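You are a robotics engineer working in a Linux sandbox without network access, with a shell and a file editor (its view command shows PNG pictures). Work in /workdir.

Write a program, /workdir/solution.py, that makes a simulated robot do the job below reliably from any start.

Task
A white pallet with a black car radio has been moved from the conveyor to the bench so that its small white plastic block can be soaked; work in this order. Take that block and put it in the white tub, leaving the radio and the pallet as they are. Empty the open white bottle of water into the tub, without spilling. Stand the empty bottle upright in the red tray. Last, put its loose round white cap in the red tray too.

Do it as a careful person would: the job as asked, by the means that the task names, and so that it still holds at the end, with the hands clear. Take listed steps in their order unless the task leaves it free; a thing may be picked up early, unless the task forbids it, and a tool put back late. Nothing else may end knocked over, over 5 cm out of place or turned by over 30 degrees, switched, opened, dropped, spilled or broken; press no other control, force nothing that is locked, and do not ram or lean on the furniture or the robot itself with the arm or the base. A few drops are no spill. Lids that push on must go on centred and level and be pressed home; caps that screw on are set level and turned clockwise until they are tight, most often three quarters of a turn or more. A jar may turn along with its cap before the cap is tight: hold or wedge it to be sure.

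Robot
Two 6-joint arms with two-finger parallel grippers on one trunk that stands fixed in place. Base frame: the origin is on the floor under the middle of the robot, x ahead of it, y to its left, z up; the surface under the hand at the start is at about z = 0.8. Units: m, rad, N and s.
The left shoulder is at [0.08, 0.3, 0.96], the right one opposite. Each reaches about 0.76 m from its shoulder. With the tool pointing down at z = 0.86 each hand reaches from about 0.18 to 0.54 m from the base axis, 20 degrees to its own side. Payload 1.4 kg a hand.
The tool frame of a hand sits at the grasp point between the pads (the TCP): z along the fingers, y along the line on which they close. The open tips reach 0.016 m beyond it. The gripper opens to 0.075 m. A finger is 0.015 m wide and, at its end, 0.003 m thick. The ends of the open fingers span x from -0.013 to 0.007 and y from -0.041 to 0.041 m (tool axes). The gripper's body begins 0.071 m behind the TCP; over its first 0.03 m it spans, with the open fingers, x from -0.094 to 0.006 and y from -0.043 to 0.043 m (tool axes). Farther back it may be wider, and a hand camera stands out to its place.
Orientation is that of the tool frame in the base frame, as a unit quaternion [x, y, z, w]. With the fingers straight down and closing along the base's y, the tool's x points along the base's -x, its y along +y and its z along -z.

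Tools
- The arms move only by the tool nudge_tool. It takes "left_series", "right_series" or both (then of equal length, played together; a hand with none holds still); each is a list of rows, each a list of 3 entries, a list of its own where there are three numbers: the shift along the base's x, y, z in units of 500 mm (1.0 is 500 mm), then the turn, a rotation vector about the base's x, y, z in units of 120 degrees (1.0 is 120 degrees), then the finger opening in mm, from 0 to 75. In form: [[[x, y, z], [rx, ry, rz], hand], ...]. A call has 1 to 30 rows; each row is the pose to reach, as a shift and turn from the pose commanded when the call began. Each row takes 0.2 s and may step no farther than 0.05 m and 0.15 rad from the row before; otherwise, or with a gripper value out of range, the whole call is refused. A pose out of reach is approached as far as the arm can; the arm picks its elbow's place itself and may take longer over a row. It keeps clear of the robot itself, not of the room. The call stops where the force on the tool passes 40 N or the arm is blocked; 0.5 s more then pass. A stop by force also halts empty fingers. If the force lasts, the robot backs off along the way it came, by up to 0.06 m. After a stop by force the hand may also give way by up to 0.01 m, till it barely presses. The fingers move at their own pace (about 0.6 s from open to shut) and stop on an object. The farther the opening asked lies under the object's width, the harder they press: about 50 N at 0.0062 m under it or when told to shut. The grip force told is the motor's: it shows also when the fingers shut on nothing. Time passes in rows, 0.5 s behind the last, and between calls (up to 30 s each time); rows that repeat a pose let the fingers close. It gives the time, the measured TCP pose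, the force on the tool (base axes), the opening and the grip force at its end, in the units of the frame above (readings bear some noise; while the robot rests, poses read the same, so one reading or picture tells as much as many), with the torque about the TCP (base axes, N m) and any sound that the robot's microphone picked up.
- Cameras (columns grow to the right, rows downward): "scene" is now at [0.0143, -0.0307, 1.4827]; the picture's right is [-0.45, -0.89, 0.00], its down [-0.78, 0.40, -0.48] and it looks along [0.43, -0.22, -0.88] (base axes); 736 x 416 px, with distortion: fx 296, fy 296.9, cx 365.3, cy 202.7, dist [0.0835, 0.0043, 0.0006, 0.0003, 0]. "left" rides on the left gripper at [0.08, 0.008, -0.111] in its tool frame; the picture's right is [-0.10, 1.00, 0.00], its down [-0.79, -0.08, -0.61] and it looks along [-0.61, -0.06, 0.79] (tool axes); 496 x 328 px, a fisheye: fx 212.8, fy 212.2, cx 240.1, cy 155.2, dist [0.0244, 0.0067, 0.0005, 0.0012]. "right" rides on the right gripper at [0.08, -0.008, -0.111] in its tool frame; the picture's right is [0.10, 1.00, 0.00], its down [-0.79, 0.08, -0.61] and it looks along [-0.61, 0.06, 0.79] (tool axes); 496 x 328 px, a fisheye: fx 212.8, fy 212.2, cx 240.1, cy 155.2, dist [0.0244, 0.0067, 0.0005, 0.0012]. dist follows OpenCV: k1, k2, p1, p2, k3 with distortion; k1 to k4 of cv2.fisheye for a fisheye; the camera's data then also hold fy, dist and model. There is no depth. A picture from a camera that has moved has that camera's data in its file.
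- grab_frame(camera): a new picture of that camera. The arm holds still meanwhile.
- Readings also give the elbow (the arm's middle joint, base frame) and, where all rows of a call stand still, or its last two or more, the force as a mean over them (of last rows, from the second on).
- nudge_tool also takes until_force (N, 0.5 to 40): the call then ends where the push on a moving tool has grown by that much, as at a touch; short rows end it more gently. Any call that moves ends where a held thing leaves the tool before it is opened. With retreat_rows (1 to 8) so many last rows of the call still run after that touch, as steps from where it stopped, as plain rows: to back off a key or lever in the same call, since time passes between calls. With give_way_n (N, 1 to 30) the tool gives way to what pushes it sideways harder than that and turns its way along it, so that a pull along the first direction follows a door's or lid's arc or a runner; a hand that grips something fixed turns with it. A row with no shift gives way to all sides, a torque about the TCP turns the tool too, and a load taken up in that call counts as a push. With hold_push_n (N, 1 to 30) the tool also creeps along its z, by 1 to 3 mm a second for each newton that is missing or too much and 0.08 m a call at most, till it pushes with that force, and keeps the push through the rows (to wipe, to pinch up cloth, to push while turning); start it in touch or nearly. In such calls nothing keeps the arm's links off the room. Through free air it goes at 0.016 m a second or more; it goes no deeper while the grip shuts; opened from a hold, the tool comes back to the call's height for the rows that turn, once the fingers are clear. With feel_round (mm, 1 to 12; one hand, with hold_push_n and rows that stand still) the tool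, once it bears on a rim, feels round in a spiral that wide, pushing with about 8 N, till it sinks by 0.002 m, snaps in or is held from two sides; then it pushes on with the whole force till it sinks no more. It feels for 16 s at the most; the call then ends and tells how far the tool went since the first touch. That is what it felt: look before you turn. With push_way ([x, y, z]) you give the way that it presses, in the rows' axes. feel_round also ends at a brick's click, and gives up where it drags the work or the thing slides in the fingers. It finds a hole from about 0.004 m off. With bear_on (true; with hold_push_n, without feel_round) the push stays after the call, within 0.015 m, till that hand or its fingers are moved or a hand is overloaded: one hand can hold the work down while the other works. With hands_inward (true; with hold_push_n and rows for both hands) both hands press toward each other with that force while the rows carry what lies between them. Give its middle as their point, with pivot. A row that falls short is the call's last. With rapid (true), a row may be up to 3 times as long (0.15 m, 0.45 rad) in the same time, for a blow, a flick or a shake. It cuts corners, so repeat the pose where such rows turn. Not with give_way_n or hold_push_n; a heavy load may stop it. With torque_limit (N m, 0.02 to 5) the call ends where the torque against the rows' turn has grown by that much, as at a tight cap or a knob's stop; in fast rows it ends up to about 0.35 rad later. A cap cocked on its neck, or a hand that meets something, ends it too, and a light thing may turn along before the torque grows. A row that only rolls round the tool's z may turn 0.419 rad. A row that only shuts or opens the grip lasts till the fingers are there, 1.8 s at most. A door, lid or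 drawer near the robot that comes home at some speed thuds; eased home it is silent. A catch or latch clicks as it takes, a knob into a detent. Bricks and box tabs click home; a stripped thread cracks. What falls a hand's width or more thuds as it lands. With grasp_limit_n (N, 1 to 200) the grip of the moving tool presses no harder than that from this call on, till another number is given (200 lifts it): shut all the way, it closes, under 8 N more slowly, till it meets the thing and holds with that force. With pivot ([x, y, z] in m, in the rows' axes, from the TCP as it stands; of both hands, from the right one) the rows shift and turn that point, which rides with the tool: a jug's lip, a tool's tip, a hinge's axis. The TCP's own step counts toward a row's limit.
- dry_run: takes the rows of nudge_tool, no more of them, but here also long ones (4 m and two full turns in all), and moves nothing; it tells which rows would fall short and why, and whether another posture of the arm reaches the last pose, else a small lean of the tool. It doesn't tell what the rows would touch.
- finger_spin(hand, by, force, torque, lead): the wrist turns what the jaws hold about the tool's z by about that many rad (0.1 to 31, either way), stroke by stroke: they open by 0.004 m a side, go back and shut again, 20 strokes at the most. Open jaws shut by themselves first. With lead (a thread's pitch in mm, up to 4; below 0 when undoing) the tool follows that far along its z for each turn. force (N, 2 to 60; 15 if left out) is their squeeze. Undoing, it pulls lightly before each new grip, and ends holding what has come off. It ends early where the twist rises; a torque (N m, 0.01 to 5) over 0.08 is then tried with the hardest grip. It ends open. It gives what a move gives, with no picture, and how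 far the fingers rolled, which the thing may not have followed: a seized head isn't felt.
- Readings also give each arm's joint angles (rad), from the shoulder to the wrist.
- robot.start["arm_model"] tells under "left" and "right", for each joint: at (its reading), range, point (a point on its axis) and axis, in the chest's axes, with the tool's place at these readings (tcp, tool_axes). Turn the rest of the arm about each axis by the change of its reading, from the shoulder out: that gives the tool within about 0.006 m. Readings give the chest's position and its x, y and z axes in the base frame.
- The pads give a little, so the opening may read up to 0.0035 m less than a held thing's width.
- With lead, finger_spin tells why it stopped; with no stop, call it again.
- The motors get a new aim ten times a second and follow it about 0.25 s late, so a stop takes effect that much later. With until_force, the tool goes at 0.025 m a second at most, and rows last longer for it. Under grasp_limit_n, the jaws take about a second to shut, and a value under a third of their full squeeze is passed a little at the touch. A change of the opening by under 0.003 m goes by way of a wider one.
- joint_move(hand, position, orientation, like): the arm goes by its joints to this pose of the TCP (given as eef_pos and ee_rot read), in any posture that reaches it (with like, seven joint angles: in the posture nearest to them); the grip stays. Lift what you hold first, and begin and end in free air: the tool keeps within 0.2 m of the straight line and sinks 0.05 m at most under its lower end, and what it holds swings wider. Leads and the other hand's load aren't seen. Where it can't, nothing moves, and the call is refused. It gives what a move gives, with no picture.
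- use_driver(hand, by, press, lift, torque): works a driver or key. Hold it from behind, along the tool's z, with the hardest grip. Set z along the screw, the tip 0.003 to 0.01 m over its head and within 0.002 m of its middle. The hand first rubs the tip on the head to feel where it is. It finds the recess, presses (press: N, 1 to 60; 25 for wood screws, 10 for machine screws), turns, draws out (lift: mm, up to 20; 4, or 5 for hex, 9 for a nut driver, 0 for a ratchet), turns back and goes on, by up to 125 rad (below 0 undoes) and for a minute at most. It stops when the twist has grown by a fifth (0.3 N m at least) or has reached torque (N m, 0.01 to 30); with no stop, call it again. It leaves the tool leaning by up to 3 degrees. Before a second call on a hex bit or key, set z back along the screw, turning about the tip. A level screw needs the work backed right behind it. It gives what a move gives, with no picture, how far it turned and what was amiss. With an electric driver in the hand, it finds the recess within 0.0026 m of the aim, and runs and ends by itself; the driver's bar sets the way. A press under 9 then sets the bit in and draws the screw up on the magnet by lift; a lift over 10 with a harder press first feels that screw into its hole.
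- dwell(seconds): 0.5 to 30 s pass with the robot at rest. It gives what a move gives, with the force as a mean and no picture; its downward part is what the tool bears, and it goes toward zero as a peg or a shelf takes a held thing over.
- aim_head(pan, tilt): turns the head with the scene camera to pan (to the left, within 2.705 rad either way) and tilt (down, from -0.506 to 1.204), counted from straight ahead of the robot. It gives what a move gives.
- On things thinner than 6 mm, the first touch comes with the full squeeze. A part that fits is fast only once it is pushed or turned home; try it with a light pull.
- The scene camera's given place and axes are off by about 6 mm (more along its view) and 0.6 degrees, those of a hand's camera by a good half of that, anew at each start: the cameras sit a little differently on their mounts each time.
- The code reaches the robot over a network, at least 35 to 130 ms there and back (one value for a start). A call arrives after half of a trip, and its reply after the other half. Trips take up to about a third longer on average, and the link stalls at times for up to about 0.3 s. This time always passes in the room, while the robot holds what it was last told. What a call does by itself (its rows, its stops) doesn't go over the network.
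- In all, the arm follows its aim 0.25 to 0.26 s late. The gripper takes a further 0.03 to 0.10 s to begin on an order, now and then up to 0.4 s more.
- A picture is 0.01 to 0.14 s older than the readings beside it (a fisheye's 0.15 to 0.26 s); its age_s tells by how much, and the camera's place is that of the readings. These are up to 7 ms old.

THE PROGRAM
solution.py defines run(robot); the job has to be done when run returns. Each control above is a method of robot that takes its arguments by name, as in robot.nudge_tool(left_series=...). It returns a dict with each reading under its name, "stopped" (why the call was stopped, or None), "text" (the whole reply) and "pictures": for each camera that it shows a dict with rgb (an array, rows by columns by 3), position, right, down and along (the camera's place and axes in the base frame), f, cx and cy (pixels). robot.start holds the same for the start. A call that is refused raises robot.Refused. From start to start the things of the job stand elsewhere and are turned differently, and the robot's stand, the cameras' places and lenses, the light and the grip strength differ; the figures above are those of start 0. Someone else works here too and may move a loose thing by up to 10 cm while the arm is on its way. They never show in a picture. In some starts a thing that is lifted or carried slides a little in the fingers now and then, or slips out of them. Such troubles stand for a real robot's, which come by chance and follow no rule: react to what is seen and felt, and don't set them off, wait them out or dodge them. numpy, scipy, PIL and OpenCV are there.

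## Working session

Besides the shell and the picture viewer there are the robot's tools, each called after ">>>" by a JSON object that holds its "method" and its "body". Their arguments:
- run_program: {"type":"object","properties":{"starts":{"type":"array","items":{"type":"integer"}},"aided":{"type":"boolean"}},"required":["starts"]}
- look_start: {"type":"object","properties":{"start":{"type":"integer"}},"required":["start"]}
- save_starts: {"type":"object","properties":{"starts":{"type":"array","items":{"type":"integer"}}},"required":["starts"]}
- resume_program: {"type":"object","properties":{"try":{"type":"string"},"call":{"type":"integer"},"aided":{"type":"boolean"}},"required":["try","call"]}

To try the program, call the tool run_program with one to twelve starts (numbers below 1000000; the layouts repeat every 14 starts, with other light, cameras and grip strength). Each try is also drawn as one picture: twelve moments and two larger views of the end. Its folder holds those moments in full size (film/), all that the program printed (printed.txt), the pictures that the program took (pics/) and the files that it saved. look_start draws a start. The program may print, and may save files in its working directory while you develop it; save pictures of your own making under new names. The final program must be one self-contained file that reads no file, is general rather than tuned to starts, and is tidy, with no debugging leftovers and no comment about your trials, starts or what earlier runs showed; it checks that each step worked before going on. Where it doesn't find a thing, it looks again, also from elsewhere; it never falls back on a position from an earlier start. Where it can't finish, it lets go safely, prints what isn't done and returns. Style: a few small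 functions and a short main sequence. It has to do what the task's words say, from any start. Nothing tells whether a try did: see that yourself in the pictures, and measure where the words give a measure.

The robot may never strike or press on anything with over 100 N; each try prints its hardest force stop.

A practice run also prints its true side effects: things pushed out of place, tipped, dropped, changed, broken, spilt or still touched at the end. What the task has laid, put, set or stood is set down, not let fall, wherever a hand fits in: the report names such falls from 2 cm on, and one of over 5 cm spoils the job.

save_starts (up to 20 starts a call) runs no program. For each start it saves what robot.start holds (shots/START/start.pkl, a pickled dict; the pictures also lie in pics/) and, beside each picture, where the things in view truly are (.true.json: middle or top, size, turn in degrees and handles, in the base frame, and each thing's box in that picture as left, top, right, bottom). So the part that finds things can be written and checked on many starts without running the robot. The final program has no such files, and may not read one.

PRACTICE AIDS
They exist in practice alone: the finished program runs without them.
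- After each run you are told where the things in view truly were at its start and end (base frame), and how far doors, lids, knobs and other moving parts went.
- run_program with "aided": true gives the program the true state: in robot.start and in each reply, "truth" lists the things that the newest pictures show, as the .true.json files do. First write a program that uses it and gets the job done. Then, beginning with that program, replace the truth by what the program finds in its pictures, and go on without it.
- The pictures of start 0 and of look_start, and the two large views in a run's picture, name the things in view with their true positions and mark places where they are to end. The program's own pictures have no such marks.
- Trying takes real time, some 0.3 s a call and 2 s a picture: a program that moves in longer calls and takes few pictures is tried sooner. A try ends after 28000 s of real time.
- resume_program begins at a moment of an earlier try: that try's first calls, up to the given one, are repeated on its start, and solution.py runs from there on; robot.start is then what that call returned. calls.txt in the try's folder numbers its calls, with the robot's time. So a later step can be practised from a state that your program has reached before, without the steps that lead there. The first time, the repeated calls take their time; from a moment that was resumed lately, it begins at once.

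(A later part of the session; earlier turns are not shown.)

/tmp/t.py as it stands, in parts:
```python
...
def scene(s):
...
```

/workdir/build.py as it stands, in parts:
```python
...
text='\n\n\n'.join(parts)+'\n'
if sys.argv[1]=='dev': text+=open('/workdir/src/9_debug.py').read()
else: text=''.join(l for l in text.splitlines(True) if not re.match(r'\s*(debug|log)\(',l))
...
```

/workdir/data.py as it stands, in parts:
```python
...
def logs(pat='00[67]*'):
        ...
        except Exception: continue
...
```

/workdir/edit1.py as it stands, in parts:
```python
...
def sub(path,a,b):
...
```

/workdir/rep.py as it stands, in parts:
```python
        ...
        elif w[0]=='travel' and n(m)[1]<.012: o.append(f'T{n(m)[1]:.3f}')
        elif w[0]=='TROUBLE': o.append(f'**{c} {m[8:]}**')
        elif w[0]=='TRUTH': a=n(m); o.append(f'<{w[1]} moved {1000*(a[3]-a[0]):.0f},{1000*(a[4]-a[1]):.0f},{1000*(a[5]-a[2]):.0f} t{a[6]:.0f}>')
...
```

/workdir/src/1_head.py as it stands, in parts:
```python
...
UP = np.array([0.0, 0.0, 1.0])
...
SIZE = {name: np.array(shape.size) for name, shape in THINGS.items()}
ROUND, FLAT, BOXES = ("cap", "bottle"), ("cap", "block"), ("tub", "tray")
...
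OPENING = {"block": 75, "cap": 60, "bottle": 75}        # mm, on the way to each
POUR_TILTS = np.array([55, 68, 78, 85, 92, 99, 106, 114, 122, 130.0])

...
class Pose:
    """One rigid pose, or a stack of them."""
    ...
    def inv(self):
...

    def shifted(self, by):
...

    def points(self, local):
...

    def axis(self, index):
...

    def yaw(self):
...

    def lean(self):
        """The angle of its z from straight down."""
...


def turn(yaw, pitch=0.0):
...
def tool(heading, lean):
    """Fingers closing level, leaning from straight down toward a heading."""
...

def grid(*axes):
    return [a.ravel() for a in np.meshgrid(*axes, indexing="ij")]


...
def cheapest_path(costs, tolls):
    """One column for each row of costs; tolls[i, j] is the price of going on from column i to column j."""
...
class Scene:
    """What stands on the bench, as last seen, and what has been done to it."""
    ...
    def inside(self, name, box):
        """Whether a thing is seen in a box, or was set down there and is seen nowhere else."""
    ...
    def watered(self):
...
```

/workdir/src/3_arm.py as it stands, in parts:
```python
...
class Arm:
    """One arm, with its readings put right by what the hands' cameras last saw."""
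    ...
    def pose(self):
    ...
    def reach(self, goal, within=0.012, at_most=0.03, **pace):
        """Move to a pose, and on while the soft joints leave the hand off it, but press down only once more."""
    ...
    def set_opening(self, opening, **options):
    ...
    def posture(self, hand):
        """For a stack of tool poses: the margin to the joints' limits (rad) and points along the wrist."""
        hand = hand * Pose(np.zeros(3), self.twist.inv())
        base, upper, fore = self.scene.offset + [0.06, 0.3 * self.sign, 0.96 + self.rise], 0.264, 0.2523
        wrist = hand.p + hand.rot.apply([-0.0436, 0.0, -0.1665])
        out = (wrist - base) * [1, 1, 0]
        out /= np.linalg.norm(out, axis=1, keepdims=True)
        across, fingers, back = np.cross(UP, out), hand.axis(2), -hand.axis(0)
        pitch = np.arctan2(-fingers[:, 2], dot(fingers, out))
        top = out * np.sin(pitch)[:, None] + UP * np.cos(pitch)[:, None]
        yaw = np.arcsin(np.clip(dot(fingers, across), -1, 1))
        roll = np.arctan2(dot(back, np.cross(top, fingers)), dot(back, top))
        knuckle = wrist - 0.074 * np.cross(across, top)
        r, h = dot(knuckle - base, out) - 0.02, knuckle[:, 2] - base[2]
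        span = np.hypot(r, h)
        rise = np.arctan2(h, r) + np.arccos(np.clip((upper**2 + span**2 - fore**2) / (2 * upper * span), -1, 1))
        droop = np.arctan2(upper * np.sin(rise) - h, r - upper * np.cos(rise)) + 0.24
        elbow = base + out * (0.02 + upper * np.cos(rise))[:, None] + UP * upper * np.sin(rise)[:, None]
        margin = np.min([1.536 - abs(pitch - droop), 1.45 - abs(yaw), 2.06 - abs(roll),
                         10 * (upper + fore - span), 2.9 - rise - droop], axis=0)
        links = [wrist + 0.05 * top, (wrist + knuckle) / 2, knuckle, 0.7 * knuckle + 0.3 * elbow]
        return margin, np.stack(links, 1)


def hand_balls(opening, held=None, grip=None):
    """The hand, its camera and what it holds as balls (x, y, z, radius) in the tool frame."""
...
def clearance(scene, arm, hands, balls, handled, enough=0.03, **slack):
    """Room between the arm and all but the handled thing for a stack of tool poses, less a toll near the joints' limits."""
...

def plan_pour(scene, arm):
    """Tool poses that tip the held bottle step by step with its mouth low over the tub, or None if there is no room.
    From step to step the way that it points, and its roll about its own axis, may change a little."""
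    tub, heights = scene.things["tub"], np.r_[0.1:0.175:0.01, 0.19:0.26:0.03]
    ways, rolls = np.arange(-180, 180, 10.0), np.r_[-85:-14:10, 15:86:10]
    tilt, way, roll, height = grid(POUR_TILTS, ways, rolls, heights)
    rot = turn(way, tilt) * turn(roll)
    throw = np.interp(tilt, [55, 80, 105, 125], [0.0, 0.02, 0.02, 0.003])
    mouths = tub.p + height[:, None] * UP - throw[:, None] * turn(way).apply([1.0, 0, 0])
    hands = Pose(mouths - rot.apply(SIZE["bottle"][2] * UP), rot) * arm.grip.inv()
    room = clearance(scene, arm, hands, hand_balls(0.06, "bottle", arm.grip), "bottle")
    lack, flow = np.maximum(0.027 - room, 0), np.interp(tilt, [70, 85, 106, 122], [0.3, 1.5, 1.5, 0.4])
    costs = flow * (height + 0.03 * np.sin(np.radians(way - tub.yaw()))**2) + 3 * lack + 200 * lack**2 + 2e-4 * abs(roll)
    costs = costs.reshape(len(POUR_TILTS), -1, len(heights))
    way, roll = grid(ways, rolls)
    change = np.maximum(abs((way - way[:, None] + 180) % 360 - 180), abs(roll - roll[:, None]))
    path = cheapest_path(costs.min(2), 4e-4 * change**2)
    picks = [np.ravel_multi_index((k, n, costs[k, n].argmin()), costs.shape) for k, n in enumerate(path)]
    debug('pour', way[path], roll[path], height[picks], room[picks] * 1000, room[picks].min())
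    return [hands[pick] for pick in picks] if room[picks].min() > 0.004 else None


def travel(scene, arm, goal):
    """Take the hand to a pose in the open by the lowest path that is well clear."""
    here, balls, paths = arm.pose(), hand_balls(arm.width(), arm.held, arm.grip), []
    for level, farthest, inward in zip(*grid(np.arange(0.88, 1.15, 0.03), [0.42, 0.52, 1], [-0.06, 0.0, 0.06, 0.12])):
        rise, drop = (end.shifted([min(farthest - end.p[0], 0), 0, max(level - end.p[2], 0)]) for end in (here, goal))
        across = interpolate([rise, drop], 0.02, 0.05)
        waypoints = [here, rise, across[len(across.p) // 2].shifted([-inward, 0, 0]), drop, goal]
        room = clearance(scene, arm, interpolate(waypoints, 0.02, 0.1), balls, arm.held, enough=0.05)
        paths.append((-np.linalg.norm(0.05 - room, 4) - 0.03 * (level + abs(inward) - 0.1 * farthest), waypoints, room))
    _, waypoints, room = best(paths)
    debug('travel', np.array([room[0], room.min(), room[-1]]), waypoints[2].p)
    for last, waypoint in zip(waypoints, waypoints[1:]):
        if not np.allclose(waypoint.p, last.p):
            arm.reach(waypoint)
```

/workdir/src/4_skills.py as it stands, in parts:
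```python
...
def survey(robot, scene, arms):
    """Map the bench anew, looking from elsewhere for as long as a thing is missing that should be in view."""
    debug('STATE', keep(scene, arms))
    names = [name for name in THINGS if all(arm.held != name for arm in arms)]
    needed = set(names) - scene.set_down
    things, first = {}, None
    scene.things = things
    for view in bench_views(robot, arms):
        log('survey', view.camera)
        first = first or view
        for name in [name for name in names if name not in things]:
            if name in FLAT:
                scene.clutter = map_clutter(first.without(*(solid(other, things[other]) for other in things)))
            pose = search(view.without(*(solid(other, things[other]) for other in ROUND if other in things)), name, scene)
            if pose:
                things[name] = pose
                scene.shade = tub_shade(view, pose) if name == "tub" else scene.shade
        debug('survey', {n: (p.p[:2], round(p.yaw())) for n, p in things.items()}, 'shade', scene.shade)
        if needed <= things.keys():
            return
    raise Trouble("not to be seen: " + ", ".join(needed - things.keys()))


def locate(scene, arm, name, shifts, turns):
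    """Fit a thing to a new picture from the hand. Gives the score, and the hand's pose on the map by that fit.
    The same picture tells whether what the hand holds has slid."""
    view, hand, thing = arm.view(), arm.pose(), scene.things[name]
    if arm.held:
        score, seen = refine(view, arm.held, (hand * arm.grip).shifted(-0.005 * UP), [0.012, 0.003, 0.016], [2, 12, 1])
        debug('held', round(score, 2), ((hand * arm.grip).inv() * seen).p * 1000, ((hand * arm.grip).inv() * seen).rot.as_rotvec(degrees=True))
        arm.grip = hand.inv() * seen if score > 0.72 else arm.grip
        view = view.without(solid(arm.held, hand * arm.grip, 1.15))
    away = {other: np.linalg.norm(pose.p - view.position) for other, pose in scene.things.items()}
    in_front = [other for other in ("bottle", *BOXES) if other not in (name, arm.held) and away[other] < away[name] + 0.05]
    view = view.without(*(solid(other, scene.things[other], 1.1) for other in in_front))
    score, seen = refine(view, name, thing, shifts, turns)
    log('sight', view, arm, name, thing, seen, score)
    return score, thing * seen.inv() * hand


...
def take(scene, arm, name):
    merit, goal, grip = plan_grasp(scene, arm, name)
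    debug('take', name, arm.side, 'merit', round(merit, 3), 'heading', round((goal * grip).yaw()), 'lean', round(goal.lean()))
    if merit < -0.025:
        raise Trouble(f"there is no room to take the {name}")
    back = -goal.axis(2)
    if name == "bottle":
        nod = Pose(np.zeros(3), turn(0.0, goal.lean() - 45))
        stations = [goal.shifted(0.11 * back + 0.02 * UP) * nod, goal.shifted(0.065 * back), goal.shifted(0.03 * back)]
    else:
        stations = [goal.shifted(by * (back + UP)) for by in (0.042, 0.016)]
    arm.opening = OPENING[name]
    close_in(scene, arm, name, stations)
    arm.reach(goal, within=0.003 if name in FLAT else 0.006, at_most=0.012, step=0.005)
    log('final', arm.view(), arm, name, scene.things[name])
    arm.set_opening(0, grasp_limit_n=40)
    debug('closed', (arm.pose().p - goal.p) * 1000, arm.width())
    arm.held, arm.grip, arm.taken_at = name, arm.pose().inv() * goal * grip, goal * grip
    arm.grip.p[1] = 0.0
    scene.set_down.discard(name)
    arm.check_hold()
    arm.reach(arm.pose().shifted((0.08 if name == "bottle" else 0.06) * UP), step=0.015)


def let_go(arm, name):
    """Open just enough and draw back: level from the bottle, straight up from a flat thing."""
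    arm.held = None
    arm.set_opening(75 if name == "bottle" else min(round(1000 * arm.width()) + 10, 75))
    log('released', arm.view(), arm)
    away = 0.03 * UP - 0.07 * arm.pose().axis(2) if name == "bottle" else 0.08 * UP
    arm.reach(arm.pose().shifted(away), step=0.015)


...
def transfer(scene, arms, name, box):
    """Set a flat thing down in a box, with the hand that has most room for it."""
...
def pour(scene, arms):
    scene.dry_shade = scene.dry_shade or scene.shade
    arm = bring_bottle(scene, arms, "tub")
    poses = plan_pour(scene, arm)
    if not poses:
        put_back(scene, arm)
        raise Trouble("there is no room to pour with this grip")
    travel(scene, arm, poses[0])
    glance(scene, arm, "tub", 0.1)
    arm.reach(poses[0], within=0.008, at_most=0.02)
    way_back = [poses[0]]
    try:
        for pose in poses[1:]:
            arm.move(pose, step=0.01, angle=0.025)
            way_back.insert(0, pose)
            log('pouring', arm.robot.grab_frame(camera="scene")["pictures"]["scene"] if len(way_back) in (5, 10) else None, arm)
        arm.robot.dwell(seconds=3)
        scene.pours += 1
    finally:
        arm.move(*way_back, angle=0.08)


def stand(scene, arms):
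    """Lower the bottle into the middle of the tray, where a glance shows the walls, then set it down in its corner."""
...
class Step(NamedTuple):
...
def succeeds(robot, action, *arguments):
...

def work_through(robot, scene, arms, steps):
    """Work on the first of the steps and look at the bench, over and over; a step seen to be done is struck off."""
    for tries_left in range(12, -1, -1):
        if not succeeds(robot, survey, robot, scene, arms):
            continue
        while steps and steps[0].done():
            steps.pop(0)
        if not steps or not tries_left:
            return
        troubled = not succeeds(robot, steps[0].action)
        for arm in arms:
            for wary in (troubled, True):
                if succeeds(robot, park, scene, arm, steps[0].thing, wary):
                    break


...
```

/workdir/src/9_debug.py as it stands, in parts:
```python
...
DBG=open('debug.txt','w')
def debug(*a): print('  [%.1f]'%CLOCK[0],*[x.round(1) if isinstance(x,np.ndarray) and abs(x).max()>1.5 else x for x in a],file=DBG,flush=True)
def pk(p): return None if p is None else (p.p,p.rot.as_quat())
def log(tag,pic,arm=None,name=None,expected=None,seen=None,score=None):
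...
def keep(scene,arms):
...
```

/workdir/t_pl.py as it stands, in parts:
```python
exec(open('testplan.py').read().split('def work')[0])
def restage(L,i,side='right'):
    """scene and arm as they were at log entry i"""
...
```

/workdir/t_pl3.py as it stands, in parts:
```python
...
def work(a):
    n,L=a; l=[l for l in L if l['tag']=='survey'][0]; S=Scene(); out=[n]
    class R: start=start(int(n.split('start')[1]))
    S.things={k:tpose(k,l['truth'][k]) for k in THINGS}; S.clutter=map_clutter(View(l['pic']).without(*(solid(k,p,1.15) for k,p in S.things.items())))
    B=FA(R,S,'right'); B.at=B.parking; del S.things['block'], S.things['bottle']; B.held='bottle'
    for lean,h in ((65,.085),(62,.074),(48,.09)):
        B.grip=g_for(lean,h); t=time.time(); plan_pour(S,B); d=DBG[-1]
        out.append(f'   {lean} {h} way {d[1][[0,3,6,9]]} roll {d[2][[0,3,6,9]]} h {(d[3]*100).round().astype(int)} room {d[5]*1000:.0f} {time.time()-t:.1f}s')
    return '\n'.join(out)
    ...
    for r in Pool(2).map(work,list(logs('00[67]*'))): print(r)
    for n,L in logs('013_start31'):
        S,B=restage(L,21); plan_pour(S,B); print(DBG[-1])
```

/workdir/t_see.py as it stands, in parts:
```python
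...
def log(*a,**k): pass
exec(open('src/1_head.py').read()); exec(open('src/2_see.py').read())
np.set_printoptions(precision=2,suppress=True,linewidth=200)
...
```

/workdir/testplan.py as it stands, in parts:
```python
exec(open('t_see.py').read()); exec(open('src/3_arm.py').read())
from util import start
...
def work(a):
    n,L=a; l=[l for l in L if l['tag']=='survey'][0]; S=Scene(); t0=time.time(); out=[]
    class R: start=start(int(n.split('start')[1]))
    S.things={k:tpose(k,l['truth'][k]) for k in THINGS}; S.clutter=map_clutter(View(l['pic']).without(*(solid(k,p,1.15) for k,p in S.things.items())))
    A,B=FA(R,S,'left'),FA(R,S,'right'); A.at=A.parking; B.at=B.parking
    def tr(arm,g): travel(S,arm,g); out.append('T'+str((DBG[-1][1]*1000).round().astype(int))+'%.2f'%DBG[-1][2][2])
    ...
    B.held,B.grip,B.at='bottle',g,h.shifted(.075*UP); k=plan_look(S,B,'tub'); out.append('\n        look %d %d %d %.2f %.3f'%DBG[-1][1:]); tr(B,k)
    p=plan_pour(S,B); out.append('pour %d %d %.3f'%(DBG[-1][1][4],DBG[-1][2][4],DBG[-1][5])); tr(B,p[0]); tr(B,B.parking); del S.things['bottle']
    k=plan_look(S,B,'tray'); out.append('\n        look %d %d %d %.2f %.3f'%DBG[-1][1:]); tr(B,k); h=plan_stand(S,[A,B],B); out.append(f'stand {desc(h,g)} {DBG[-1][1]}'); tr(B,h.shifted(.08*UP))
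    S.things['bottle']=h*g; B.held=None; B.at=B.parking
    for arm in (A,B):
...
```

```bash
cd /workdir && cat > e.py <<'EOF'
from edit1 import sub
H,A,K='src/1_head.py','src/3_arm.py','src/4_skills.py'
sub(H,'[55, 68, 78, 85, 92, 99, 106, 114, 122, 130.0]','[55, 68, 78, 85, 91, 97, 104, 111, 118, 125.0]')
s=open(A).read(); a,b=s.index('def plan_pour'),s.index('def travel')
open(A,'w').write(s[:a]+'''def plan_pour(scene, arm):
    """Tool poses that tip the held bottle step by step with its mouth low over the tub, or None if there is no room.
    It is never rolled so far that a finger comes under the stream. Way and roll may change a little on the way."""
    tub, ways, rolls = scene.things["tub"], np.arange(-180, 180, 10.0), np.r_[-55:-14:10, 15:56:10]
    tilt, way, roll, height, off_centre = grid(POUR_TILTS, ways, rolls, np.r_[0.1:0.145:0.01, 0.16:0.21:0.02], [-0.018, 0, 0.018])
    rot, flow = turn(way, tilt) * turn(roll), np.interp(tilt, [60, 80, 105, 125], [0.2, 1, 1, 0.35])
    throw = turn(way).apply([0.09, 0, 0]) * (flow * np.sqrt(height))[:, None]
    mouths = tub.points(np.c_[off_centre, 0 * height, height]) - throw
    hands = Pose(mouths - rot.apply(SIZE["bottle"][2] * UP), rot) * arm.grip.inv()
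    room = clearance(scene, arm, hands, hand_balls(0.06, "bottle", arm.grip), "bottle")
    lack, crosswise = np.maximum(0.027 - room, 0), np.sin(np.radians(way - tub.yaw()))**2
    costs = flow * (1.5 * height + 0.045 * crosswise + 2 * abs(off_centre)) + 3 * lack + 200 * lack**2 + 3e-4 * abs(roll)
    costs = costs.reshape(len(POUR_TILTS), len(ways) * len(rolls), -1)
    way, roll = grid(ways, rolls)
    change = np.maximum(abs((way - way[:, None] + 180) % 360 - 180), abs(roll - roll[:, None]))
    path = cheapest_path(costs.min(2), 4e-4 * change**2)
    picks = [np.ravel_multi_index((k, n, costs[k, n].argmin()), costs.shape) for k, n in enumerate(path)]
    debug('pour', way[path], roll[path], height[picks], off_centre[picks], room[picks] * 1000, room[picks].min())
    return [hands[pick] for pick in picks] if room[picks].min() > 0.004 else None


'''+s[b:])
sub(A,'10 * (upper + fore - span)','10 * (upper + fore - span - 0.006)')
sub(K,'''    arm.reach(arm.pose().shifted((0.08 if name == "bottle" else 0.06) * UP), step=0.015)
''','''    arm.reach(arm.pose().shifted(0.06 * UP) if name in FLAT else nodded(arm.pose().shifted(0.08 * UP), -15), step=0.015)
''')
sub(K,'''        nod = Pose(np.zeros(3), turn(0.0, goal.lean() - 45))
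        stations = [goal.shifted(0.11 * back + 0.02 * UP) * nod, goal.shifted(0.065 * back), goal.shifted(0.03 * back)]
''','''        first = nodded(goal.shifted(0.11 * back + 0.02 * UP), goal.lean() - 45)
        stations = [first, goal.shifted(0.065 * back), goal.shifted(0.03 * back)]
''')
sub(H,'''def grid(*axes)''','''def nodded(hand, angle):
    """The tool pose with its fingers pointing lower by an angle."""
    return Pose(hand.p, hand.rot * turn(0.0, angle))


def grid(*axes)''')
sub(K,'''    arm.held = None
    arm.set_opening(75 if''','''    if arm.held:
        arm.scene.things[name], arm.held = arm.pose() * arm.grip, None
    arm.set_opening(75 if''')
sub(K,'step=0.01, angle=0.025)','step=0.01, angle=0.017)')
sub('t_pl3.py','((65,.085),(62,.074),(48,.09))','((62,.074),(55,.074),(49,.082))')
sub('t_pl3.py','room {d[5]*1000:.0f}','off {(d[4]/.018).round().astype(int)} room {d[6]*1000:.0f}')
sub('t_pl3.py',"    for n,L in logs('013_start31'):\n        S,B=restage(L,21)","    for n,i in (('013_start31',21),('014_start59',14)):\n        S,B=restage(next(logs(n))[1],i)")
sub('testplan.py','DBG[-1][2][4],DBG[-1][5]','DBG[-1][2][4],DBG[-1][6]')
EOF
python3 e.py; OMP_NUM_THREADS=1 python3 t_pl3.py | sed 's/  */ /g; s/\. / /g'
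```

```text
006_start0
 62 0.074 way [110 110 110 110.] roll [-35 -35 -35 -35] h [14 12 10 10 10 10 10 10 12 14] off [0 0 0 0 0 0 0 0 0 0] room 25 1.1s
 55 0.074 way [110 110 110 110.] roll [-35 -35 -35 -35] h [16 12 10 10 10 11 11 12 14 16] off [0 0 0 0 0 0 0 0 0 1] room 22 0.9s
 49 0.082 way [110 110 120 120.] roll [-35 -35 -25 -15] h [14 12 11 11 11 11 12 14 16 18] off [0 0 0 0 0 0 0 0 1 1] room 20 0.8s
006_start1
 62 0.074 way [-30 -30 -30 -40.] roll [35 35 35 35] h [16 13 11 10 10 10 11 11 11 11] off [0 0 0 0 0 0 0 0 0 0] room 25 1.4s
 55 0.074 way [120 120 130 130.] roll [-25 -25 -15 -15] h [16 13 11 10 10 10 10 11 12 14] off [ 0 0 0 0 0 0 0 0 0 -1] room 24 1.1s
 49 0.082 way [120 130 130 130.] roll [-25 -15 -15 -15] h [16 13 11 11 11 11 11 13 16 16] off [ 0 0 0 0 0 0 0 0 0 -1] room 18 1.0s
006_start2
 62 0.074 way [-20 -20 -30 -30.] roll [25 25 35 35] h [16 13 11 10 10 10 10 10 11 11] off [0 0 0 0 0 0 0 0 0 0] room 25 1.3s
 55 0.074 way [130 130 130 130.] roll [-15 -15 -15 -15] h [16 12 10 10 10 10 10 10 10 10] off [0 0 0 0 0 0 0 0 0 0] room 26 1.0s
 49 0.082 way [-50 -50 -50 -50.] roll [15 15 15 15] h [16 12 10 10 10 10 10 11 11 12] off [0 0 0 0 0 0 0 0 0 0] room 19 1.2s
007_start3
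 62 0.074 way [130 130 120 120.] roll [-35 -35 -25 -25] h [16 12 11 10 10 10 10 10 10 11] off [0 0 0 0 0 0 0 0 0 0] room 18 1.0s
 55 0.074 way [130 130 120 110.] roll [-35 -35 -25 -35] h [16 12 11 10 10 10 11 11 12 12] off [0 0 0 0 0 0 0 0 0 1] room 22 1.1s
 49 0.082 way [130 120 120 120.] roll [-35 -25 -25 -15] h [16 12 11 10 10 11 12 13 13 18] off [1 0 0 0 0 0 0 0 1 1] room 21 0.9s
007_start4
 62 0.074 way [-70 -70 -70 -70.] roll [15 15 15 15] h [16 13 11 10 10 10 10 10 10 10] off [0 0 0 0 0 0 0 0 0 0] room 25 1.5s
 55 0.074 way [-70 -70 -70 -70.] roll [15 15 15 15] h [16 13 11 10 10 10 10 11 11 11] off [0 0 0 0 0 0 0 0 0 0] room 25 1.3s
 49 0.082 way [-70 -70 -70 -70.] roll [15 15 15 15] h [16 13 11 10 11 11 11 12 12 12] off [0 0 0 0 0 0 0 0 0 0] room 20 1.5s
007_start5
 62 0.074 way [-30 -30 -30 -40.] roll [25 25 25 35] h [16 13 11 10 10 10 10 10 10 11] off [0 0 0 0 0 0 0 0 0 0] room 26 1.3s
 55 0.074 way [-60 -60 -60 -60.] roll [15 15 15 15] h [16 12 10 10 10 10 10 10 10 10] off [0 0 0 0 0 0 0 0 0 0] room 26 1.4s
 49 0.082 way [-60 -60 -60 -60.] roll [15 15 15 15] h [16 12 10 10 10 10 11 11 11 12] off [0 0 0 0 0 0 0 0 0 0] room 20 1.1s
007_start6
 62 0.074 way [140 140 140 140.] roll [-15 -15 -15 -15] h [16 13 11 10 10 10 10 10 10 10] off [0 0 0 0 0 0 0 0 0 0] room 24 1.3s
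 55 0.074 way [140 140 140 140.] roll [-15 -15 -15 -15] h [16 13 11 10 10 10 10 11 11 11] off [0 0 0 0 0 0 0 0 0 1] room 24 1.2s
 49 0.082 way [-50 -50 -50 -50.] roll [15 15 15 15] h [16 13 11 10 11 11 11 12 12 12] off [0 0 0 0 0 0 0 0 0 0] room 19 1.3s
007_start7
 62 0.074 way [-30 -30 -40 -40.] roll [25 25 35 35] h [16 13 11 10 10 10 10 10 11 11] off [0 0 0 0 0 0 0 0 0 0] room 25 1.2s
 55 0.074 way [130 130 130 120.] roll [-15 -15 -15 -25] h [16 12 11 10 10 10 10 11 11 11] off [0 0 0 0 0 0 0 0 0 0] room 25 1.3s
 49 0.082 way [130 130 130 120.] roll [-15 -15 -15 -25] h [16 12 11 10 10 11 11 12 13 13] off [0 0 0 0 0 0 0 0 0 0] room 19 1.0s
007_start8
 62 0.074 way [-50 -50 -50 -50.] roll [35 35 35 35] h [16 13 11 10 10 10 10 10 11 11] off [-1 0 0 0 0 0 0 0 0 0] room 25 0.9s
 55 0.074 way [-50 -50 -50 -50.] roll [45 45 45 35] h [16 13 12 11 11 11 10 11 11 11] off [0 0 0 0 0 0 0 0 0 0] room 23 0.9s
 49 0.082 way [-50 -50 -50 -50.] roll [45 45 45 35] h [16 13 12 11 11 11 11 11 12 13] off [-1 -1 0 0 0 0 0 0 0 0] room 16 1.0s
007_start9
 62 0.074 way [-80 -80 -80 -80.] roll [15 15 15 15] h [16 13 11 10 10 10 10 10 10 10] off [0 0 0 0 0 0 0 0 0 0] room 24 1.2s
 55 0.074 way [-80 -80 -80 -80.] roll [15 15 15 15] h [16 13 11 10 10 10 10 11 11 11] off [0 0 0 0 0 0 0 0 0 1] room 24 1.2s
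 49 0.082 way [-80 -80 -80 -80.] roll [15 15 15 15] h [16 13 11 10 11 11 11 12 12 12] off [0 0 0 0 0 0 0 0 0 1] room 22 1.0s
007_start10
 62 0.074 way [-30 -30 -30 -30.] roll [25 25 25 25] h [16 13 11 10 10 10 10 10 10 11] off [ 0 0 0 0 0 0 0 0 0 -1] room 25 1.2s
 55 0.074 way [140 140 140 140.] roll [-15 -15 -15 -15] h [16 13 11 10 10 10 10 10 11 11] off [-1 0 0 0 0 0 0 0 0 0] room 23 1.2s
 49 0.082 way [140 140 140 140.] roll [-15 -15 -15 -15] h [16 13 11 10 10 11 11 12 12 12] off [-1 0 0 0 0 0 0 0 0 0] room 20 1.1s
007_start11
 62 0.074 way [120 120 120 120.] roll [-35 -25 -25 -25] h [16 12 10 10 10 10 10 10 11 12] off [0 0 0 0 0 0 0 0 0 0] room 24 1.1s
 55 0.074 way [120 120 120 120.] roll [-35 -35 -25 -25] h [16 12 10 10 10 10 11 12 13 13] off [ 0 0 0 0 0 0 0 0 0 -1] room 23 0.9s
 49 0.082 way [120 120 120 120.] roll [-35 -35 -35 -25] h [16 12 11 11 11 11 12 12 16 16] off [-1 0 0 0 0 0 0 0 0 -1] room 20 0.9s
007_start12
 62 0.074 way [-30 -30 -30 -40.] roll [25 25 25 35] h [16 13 11 10 10 10 10 10 11 11] off [0 0 0 0 0 0 0 0 0 0] room 24 1.5s
 55 0.074 way [-50 -50 -50 -60.] roll [15 15 15 15] h [16 13 11 10 10 10 10 10 10 11] off [0 0 0 0 0 0 0 0 0 0] room 27 1.1s
 49 0.082 way [-60 -60 -60 -60.] roll [15 15 15 15] h [16 12 11 10 10 10 10 11 11 12] off [0 0 0 0 0 0 0 0 0 0] room 19 1.2s
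('pour', array([-50., -50., -50., -50., -50., -50., -50., -60., -70., -70.]), array([55, 55, 55, 55, 55, 55, 55, 45, 35, 25]), array([0.16, 0.13, 0.12, 0.12, 0.12, 0.12, 0.12, 0.18, 0.18, 0.16]), array([-0.018, -0.018, -0.018, -0.018, -0.018, -0.018, -0.018, 0 , 0 , -0.018]), array([26.207, 25.263, 28.191, 28.153, 28.109, 27.536, 24.265, 25.717, 26.656, 16.028]), np.float64(0.01602770697956056))
('pour', array([120., 120., 120., 120., 120., 120., 120., 110., 110., 110.]), array([-25, -25, -25, -25, -25, -25, -25, -25, -25, -25]), array([0.16, 0.12, 0.1 , 0.1 , 0.1 , 0.1 , 0.11, 0.12, 0.14, 0.13]), array([-0.018, 0 , 0 , 0 , 0 , 0 , 0 , 0 , 0 , -0.018]), array([27.698, 27.744, 24.403, 25.984, 28.155, 25.03 , 27.557, 24.891, 27.839, 24.362]), np.float64(0.024361853221892577))
```

```bash
cd /workdir && cat > e.py <<'EOF'
from edit1 import sub
K='src/4_skills.py'
s=open(K).read(); a=s.index('def work_through')
open(K,'w').write(s[:a]+'''def accomplish(robot, scene, arms, step):
    """Look at the bench and work on a step in turns, until it is seen to be done or has failed too often."""
    for _ in range(6):
        if step.done():
            break
        troubled = not succeeds(robot, step.action)
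        for arm in arms:
            if not succeeds(robot, park, scene, arm, step.thing, troubled):
                succeeds(robot, park, scene, arm, step.thing, True)
        if not any(succeeds(robot, survey, robot, scene, arms) for _ in range(2)):
            return False
    return step.done()


def run(robot):
    scene = Scene()
    arms = [Arm(robot, scene, side) for side in ("left", "right")]
    steps = [
        Step("put the block in the tub", "block", lambda: transfer(scene, arms, "block", "tub"),
             lambda: scene.inside("block", "tub")),
        Step("empty the bottle into the tub", "bottle", lambda: pour(scene, arms),
             lambda: scene.watered() or scene.pours == 2),
        Step("stand the bottle in the tray", "bottle", lambda: stand(scene, arms),
             lambda: scene.inside("bottle", "tray")),
        Step("put the cap in the tray", "cap", lambda: transfer(scene, arms, "cap", "tray"),
             lambda: scene.inside("cap", "tray")),
    ]
    for arm in arms:
        succeeds(robot, arm.move, Pose(arm.pose().p + 0.1 * UP, tool(0.0, 15.0)), arm.parking)
    if any(succeeds(robot, survey, robot, scene, arms) for _ in range(2)):
        for step in steps:
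            if not accomplish(robot, scene, arms, step):
                break
    for arm in arms:
        if arm.held:
            succeeds(robot, put_back, scene, arm)
    undone = [step.words for step in steps if not step.done()]
    if undone:
        print("Not done:", "; ".join(undone))
    else:
        print("Done." if scene.watered() else "Done, but the tub does not look wet.")
''')
sub(K,"    debug('STATE', keep(scene, arms))\n","")
sub(K,"in (5, 10) else None, arm)\n","in (5, 10) else None, arm)\n            debug('mouth', len(way_back), mouth_error(scene, arm))\n")
sub(K,"            log('pouring', arm.robot.grab_frame(camera=\"scene\")[\"pictures\"][\"scene\"] if len(way_back) in (5, 10) else None, arm)\n","")
sub('src/9_debug.py',"def pk(p)","""def mouth_error(scene,arm):
    if 'bottle' not in RAW: return None
    b=arm.pose()*arm.grip; t=RAW['bottle']
    e=np.subtract(t['centre'],RAW['tub']['centre'])+.02*UP-(b.points([[0,0,.074]])[0]-scene.things['tub'].p)
    w=b.axis(2)*[1,1,0]; w/=np.linalg.norm(w)
    return np.r_[e@w*1000,e@np.cross(UP,w)*1000,e[2]*1000,t['tilt']-(180-b.lean())].round(),t['tilt']
def pk(p)""")
sub('rep.py',"        elif w[0]=='TROUBLE'","        elif w[0]=='mouth' and w[1]=='5': o.append('mouth%.0f,%.0f,%.0f,t%.0f'%tuple(n(m)[1:5]))\n        elif w[0]=='TROUBLE'")
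EOF
python3 e.py; python3 build.py dev; sed -n '/^def pour/,/^def stand/p' src/4_skills.py
```

```text
994 lines
def pour(scene, arms):
    scene.dry_shade = scene.dry_shade or scene.shade
    arm = bring_bottle(scene, arms, "tub")
    poses = plan_pour(scene, arm)
    if not poses:
        put_back(scene, arm)
        raise Trouble("there is no room to pour with this grip")
    travel(scene, arm, poses[0])
    glance(scene, arm, "tub", 0.1)
    arm.reach(poses[0], within=0.008, at_most=0.02)
    way_back = [poses[0]]
    try:
        for pose in poses[1:]:
            arm.move(pose, step=0.01, angle=0.017)
            way_back.insert(0, pose)
            debug('mouth', len(way_back), mouth_error(scene, arm))
        arm.robot.dwell(seconds=3)
        scene.pours += 1
    finally:
        arm.move(*way_back, angle=0.08)


def stand(scene, arms):
```

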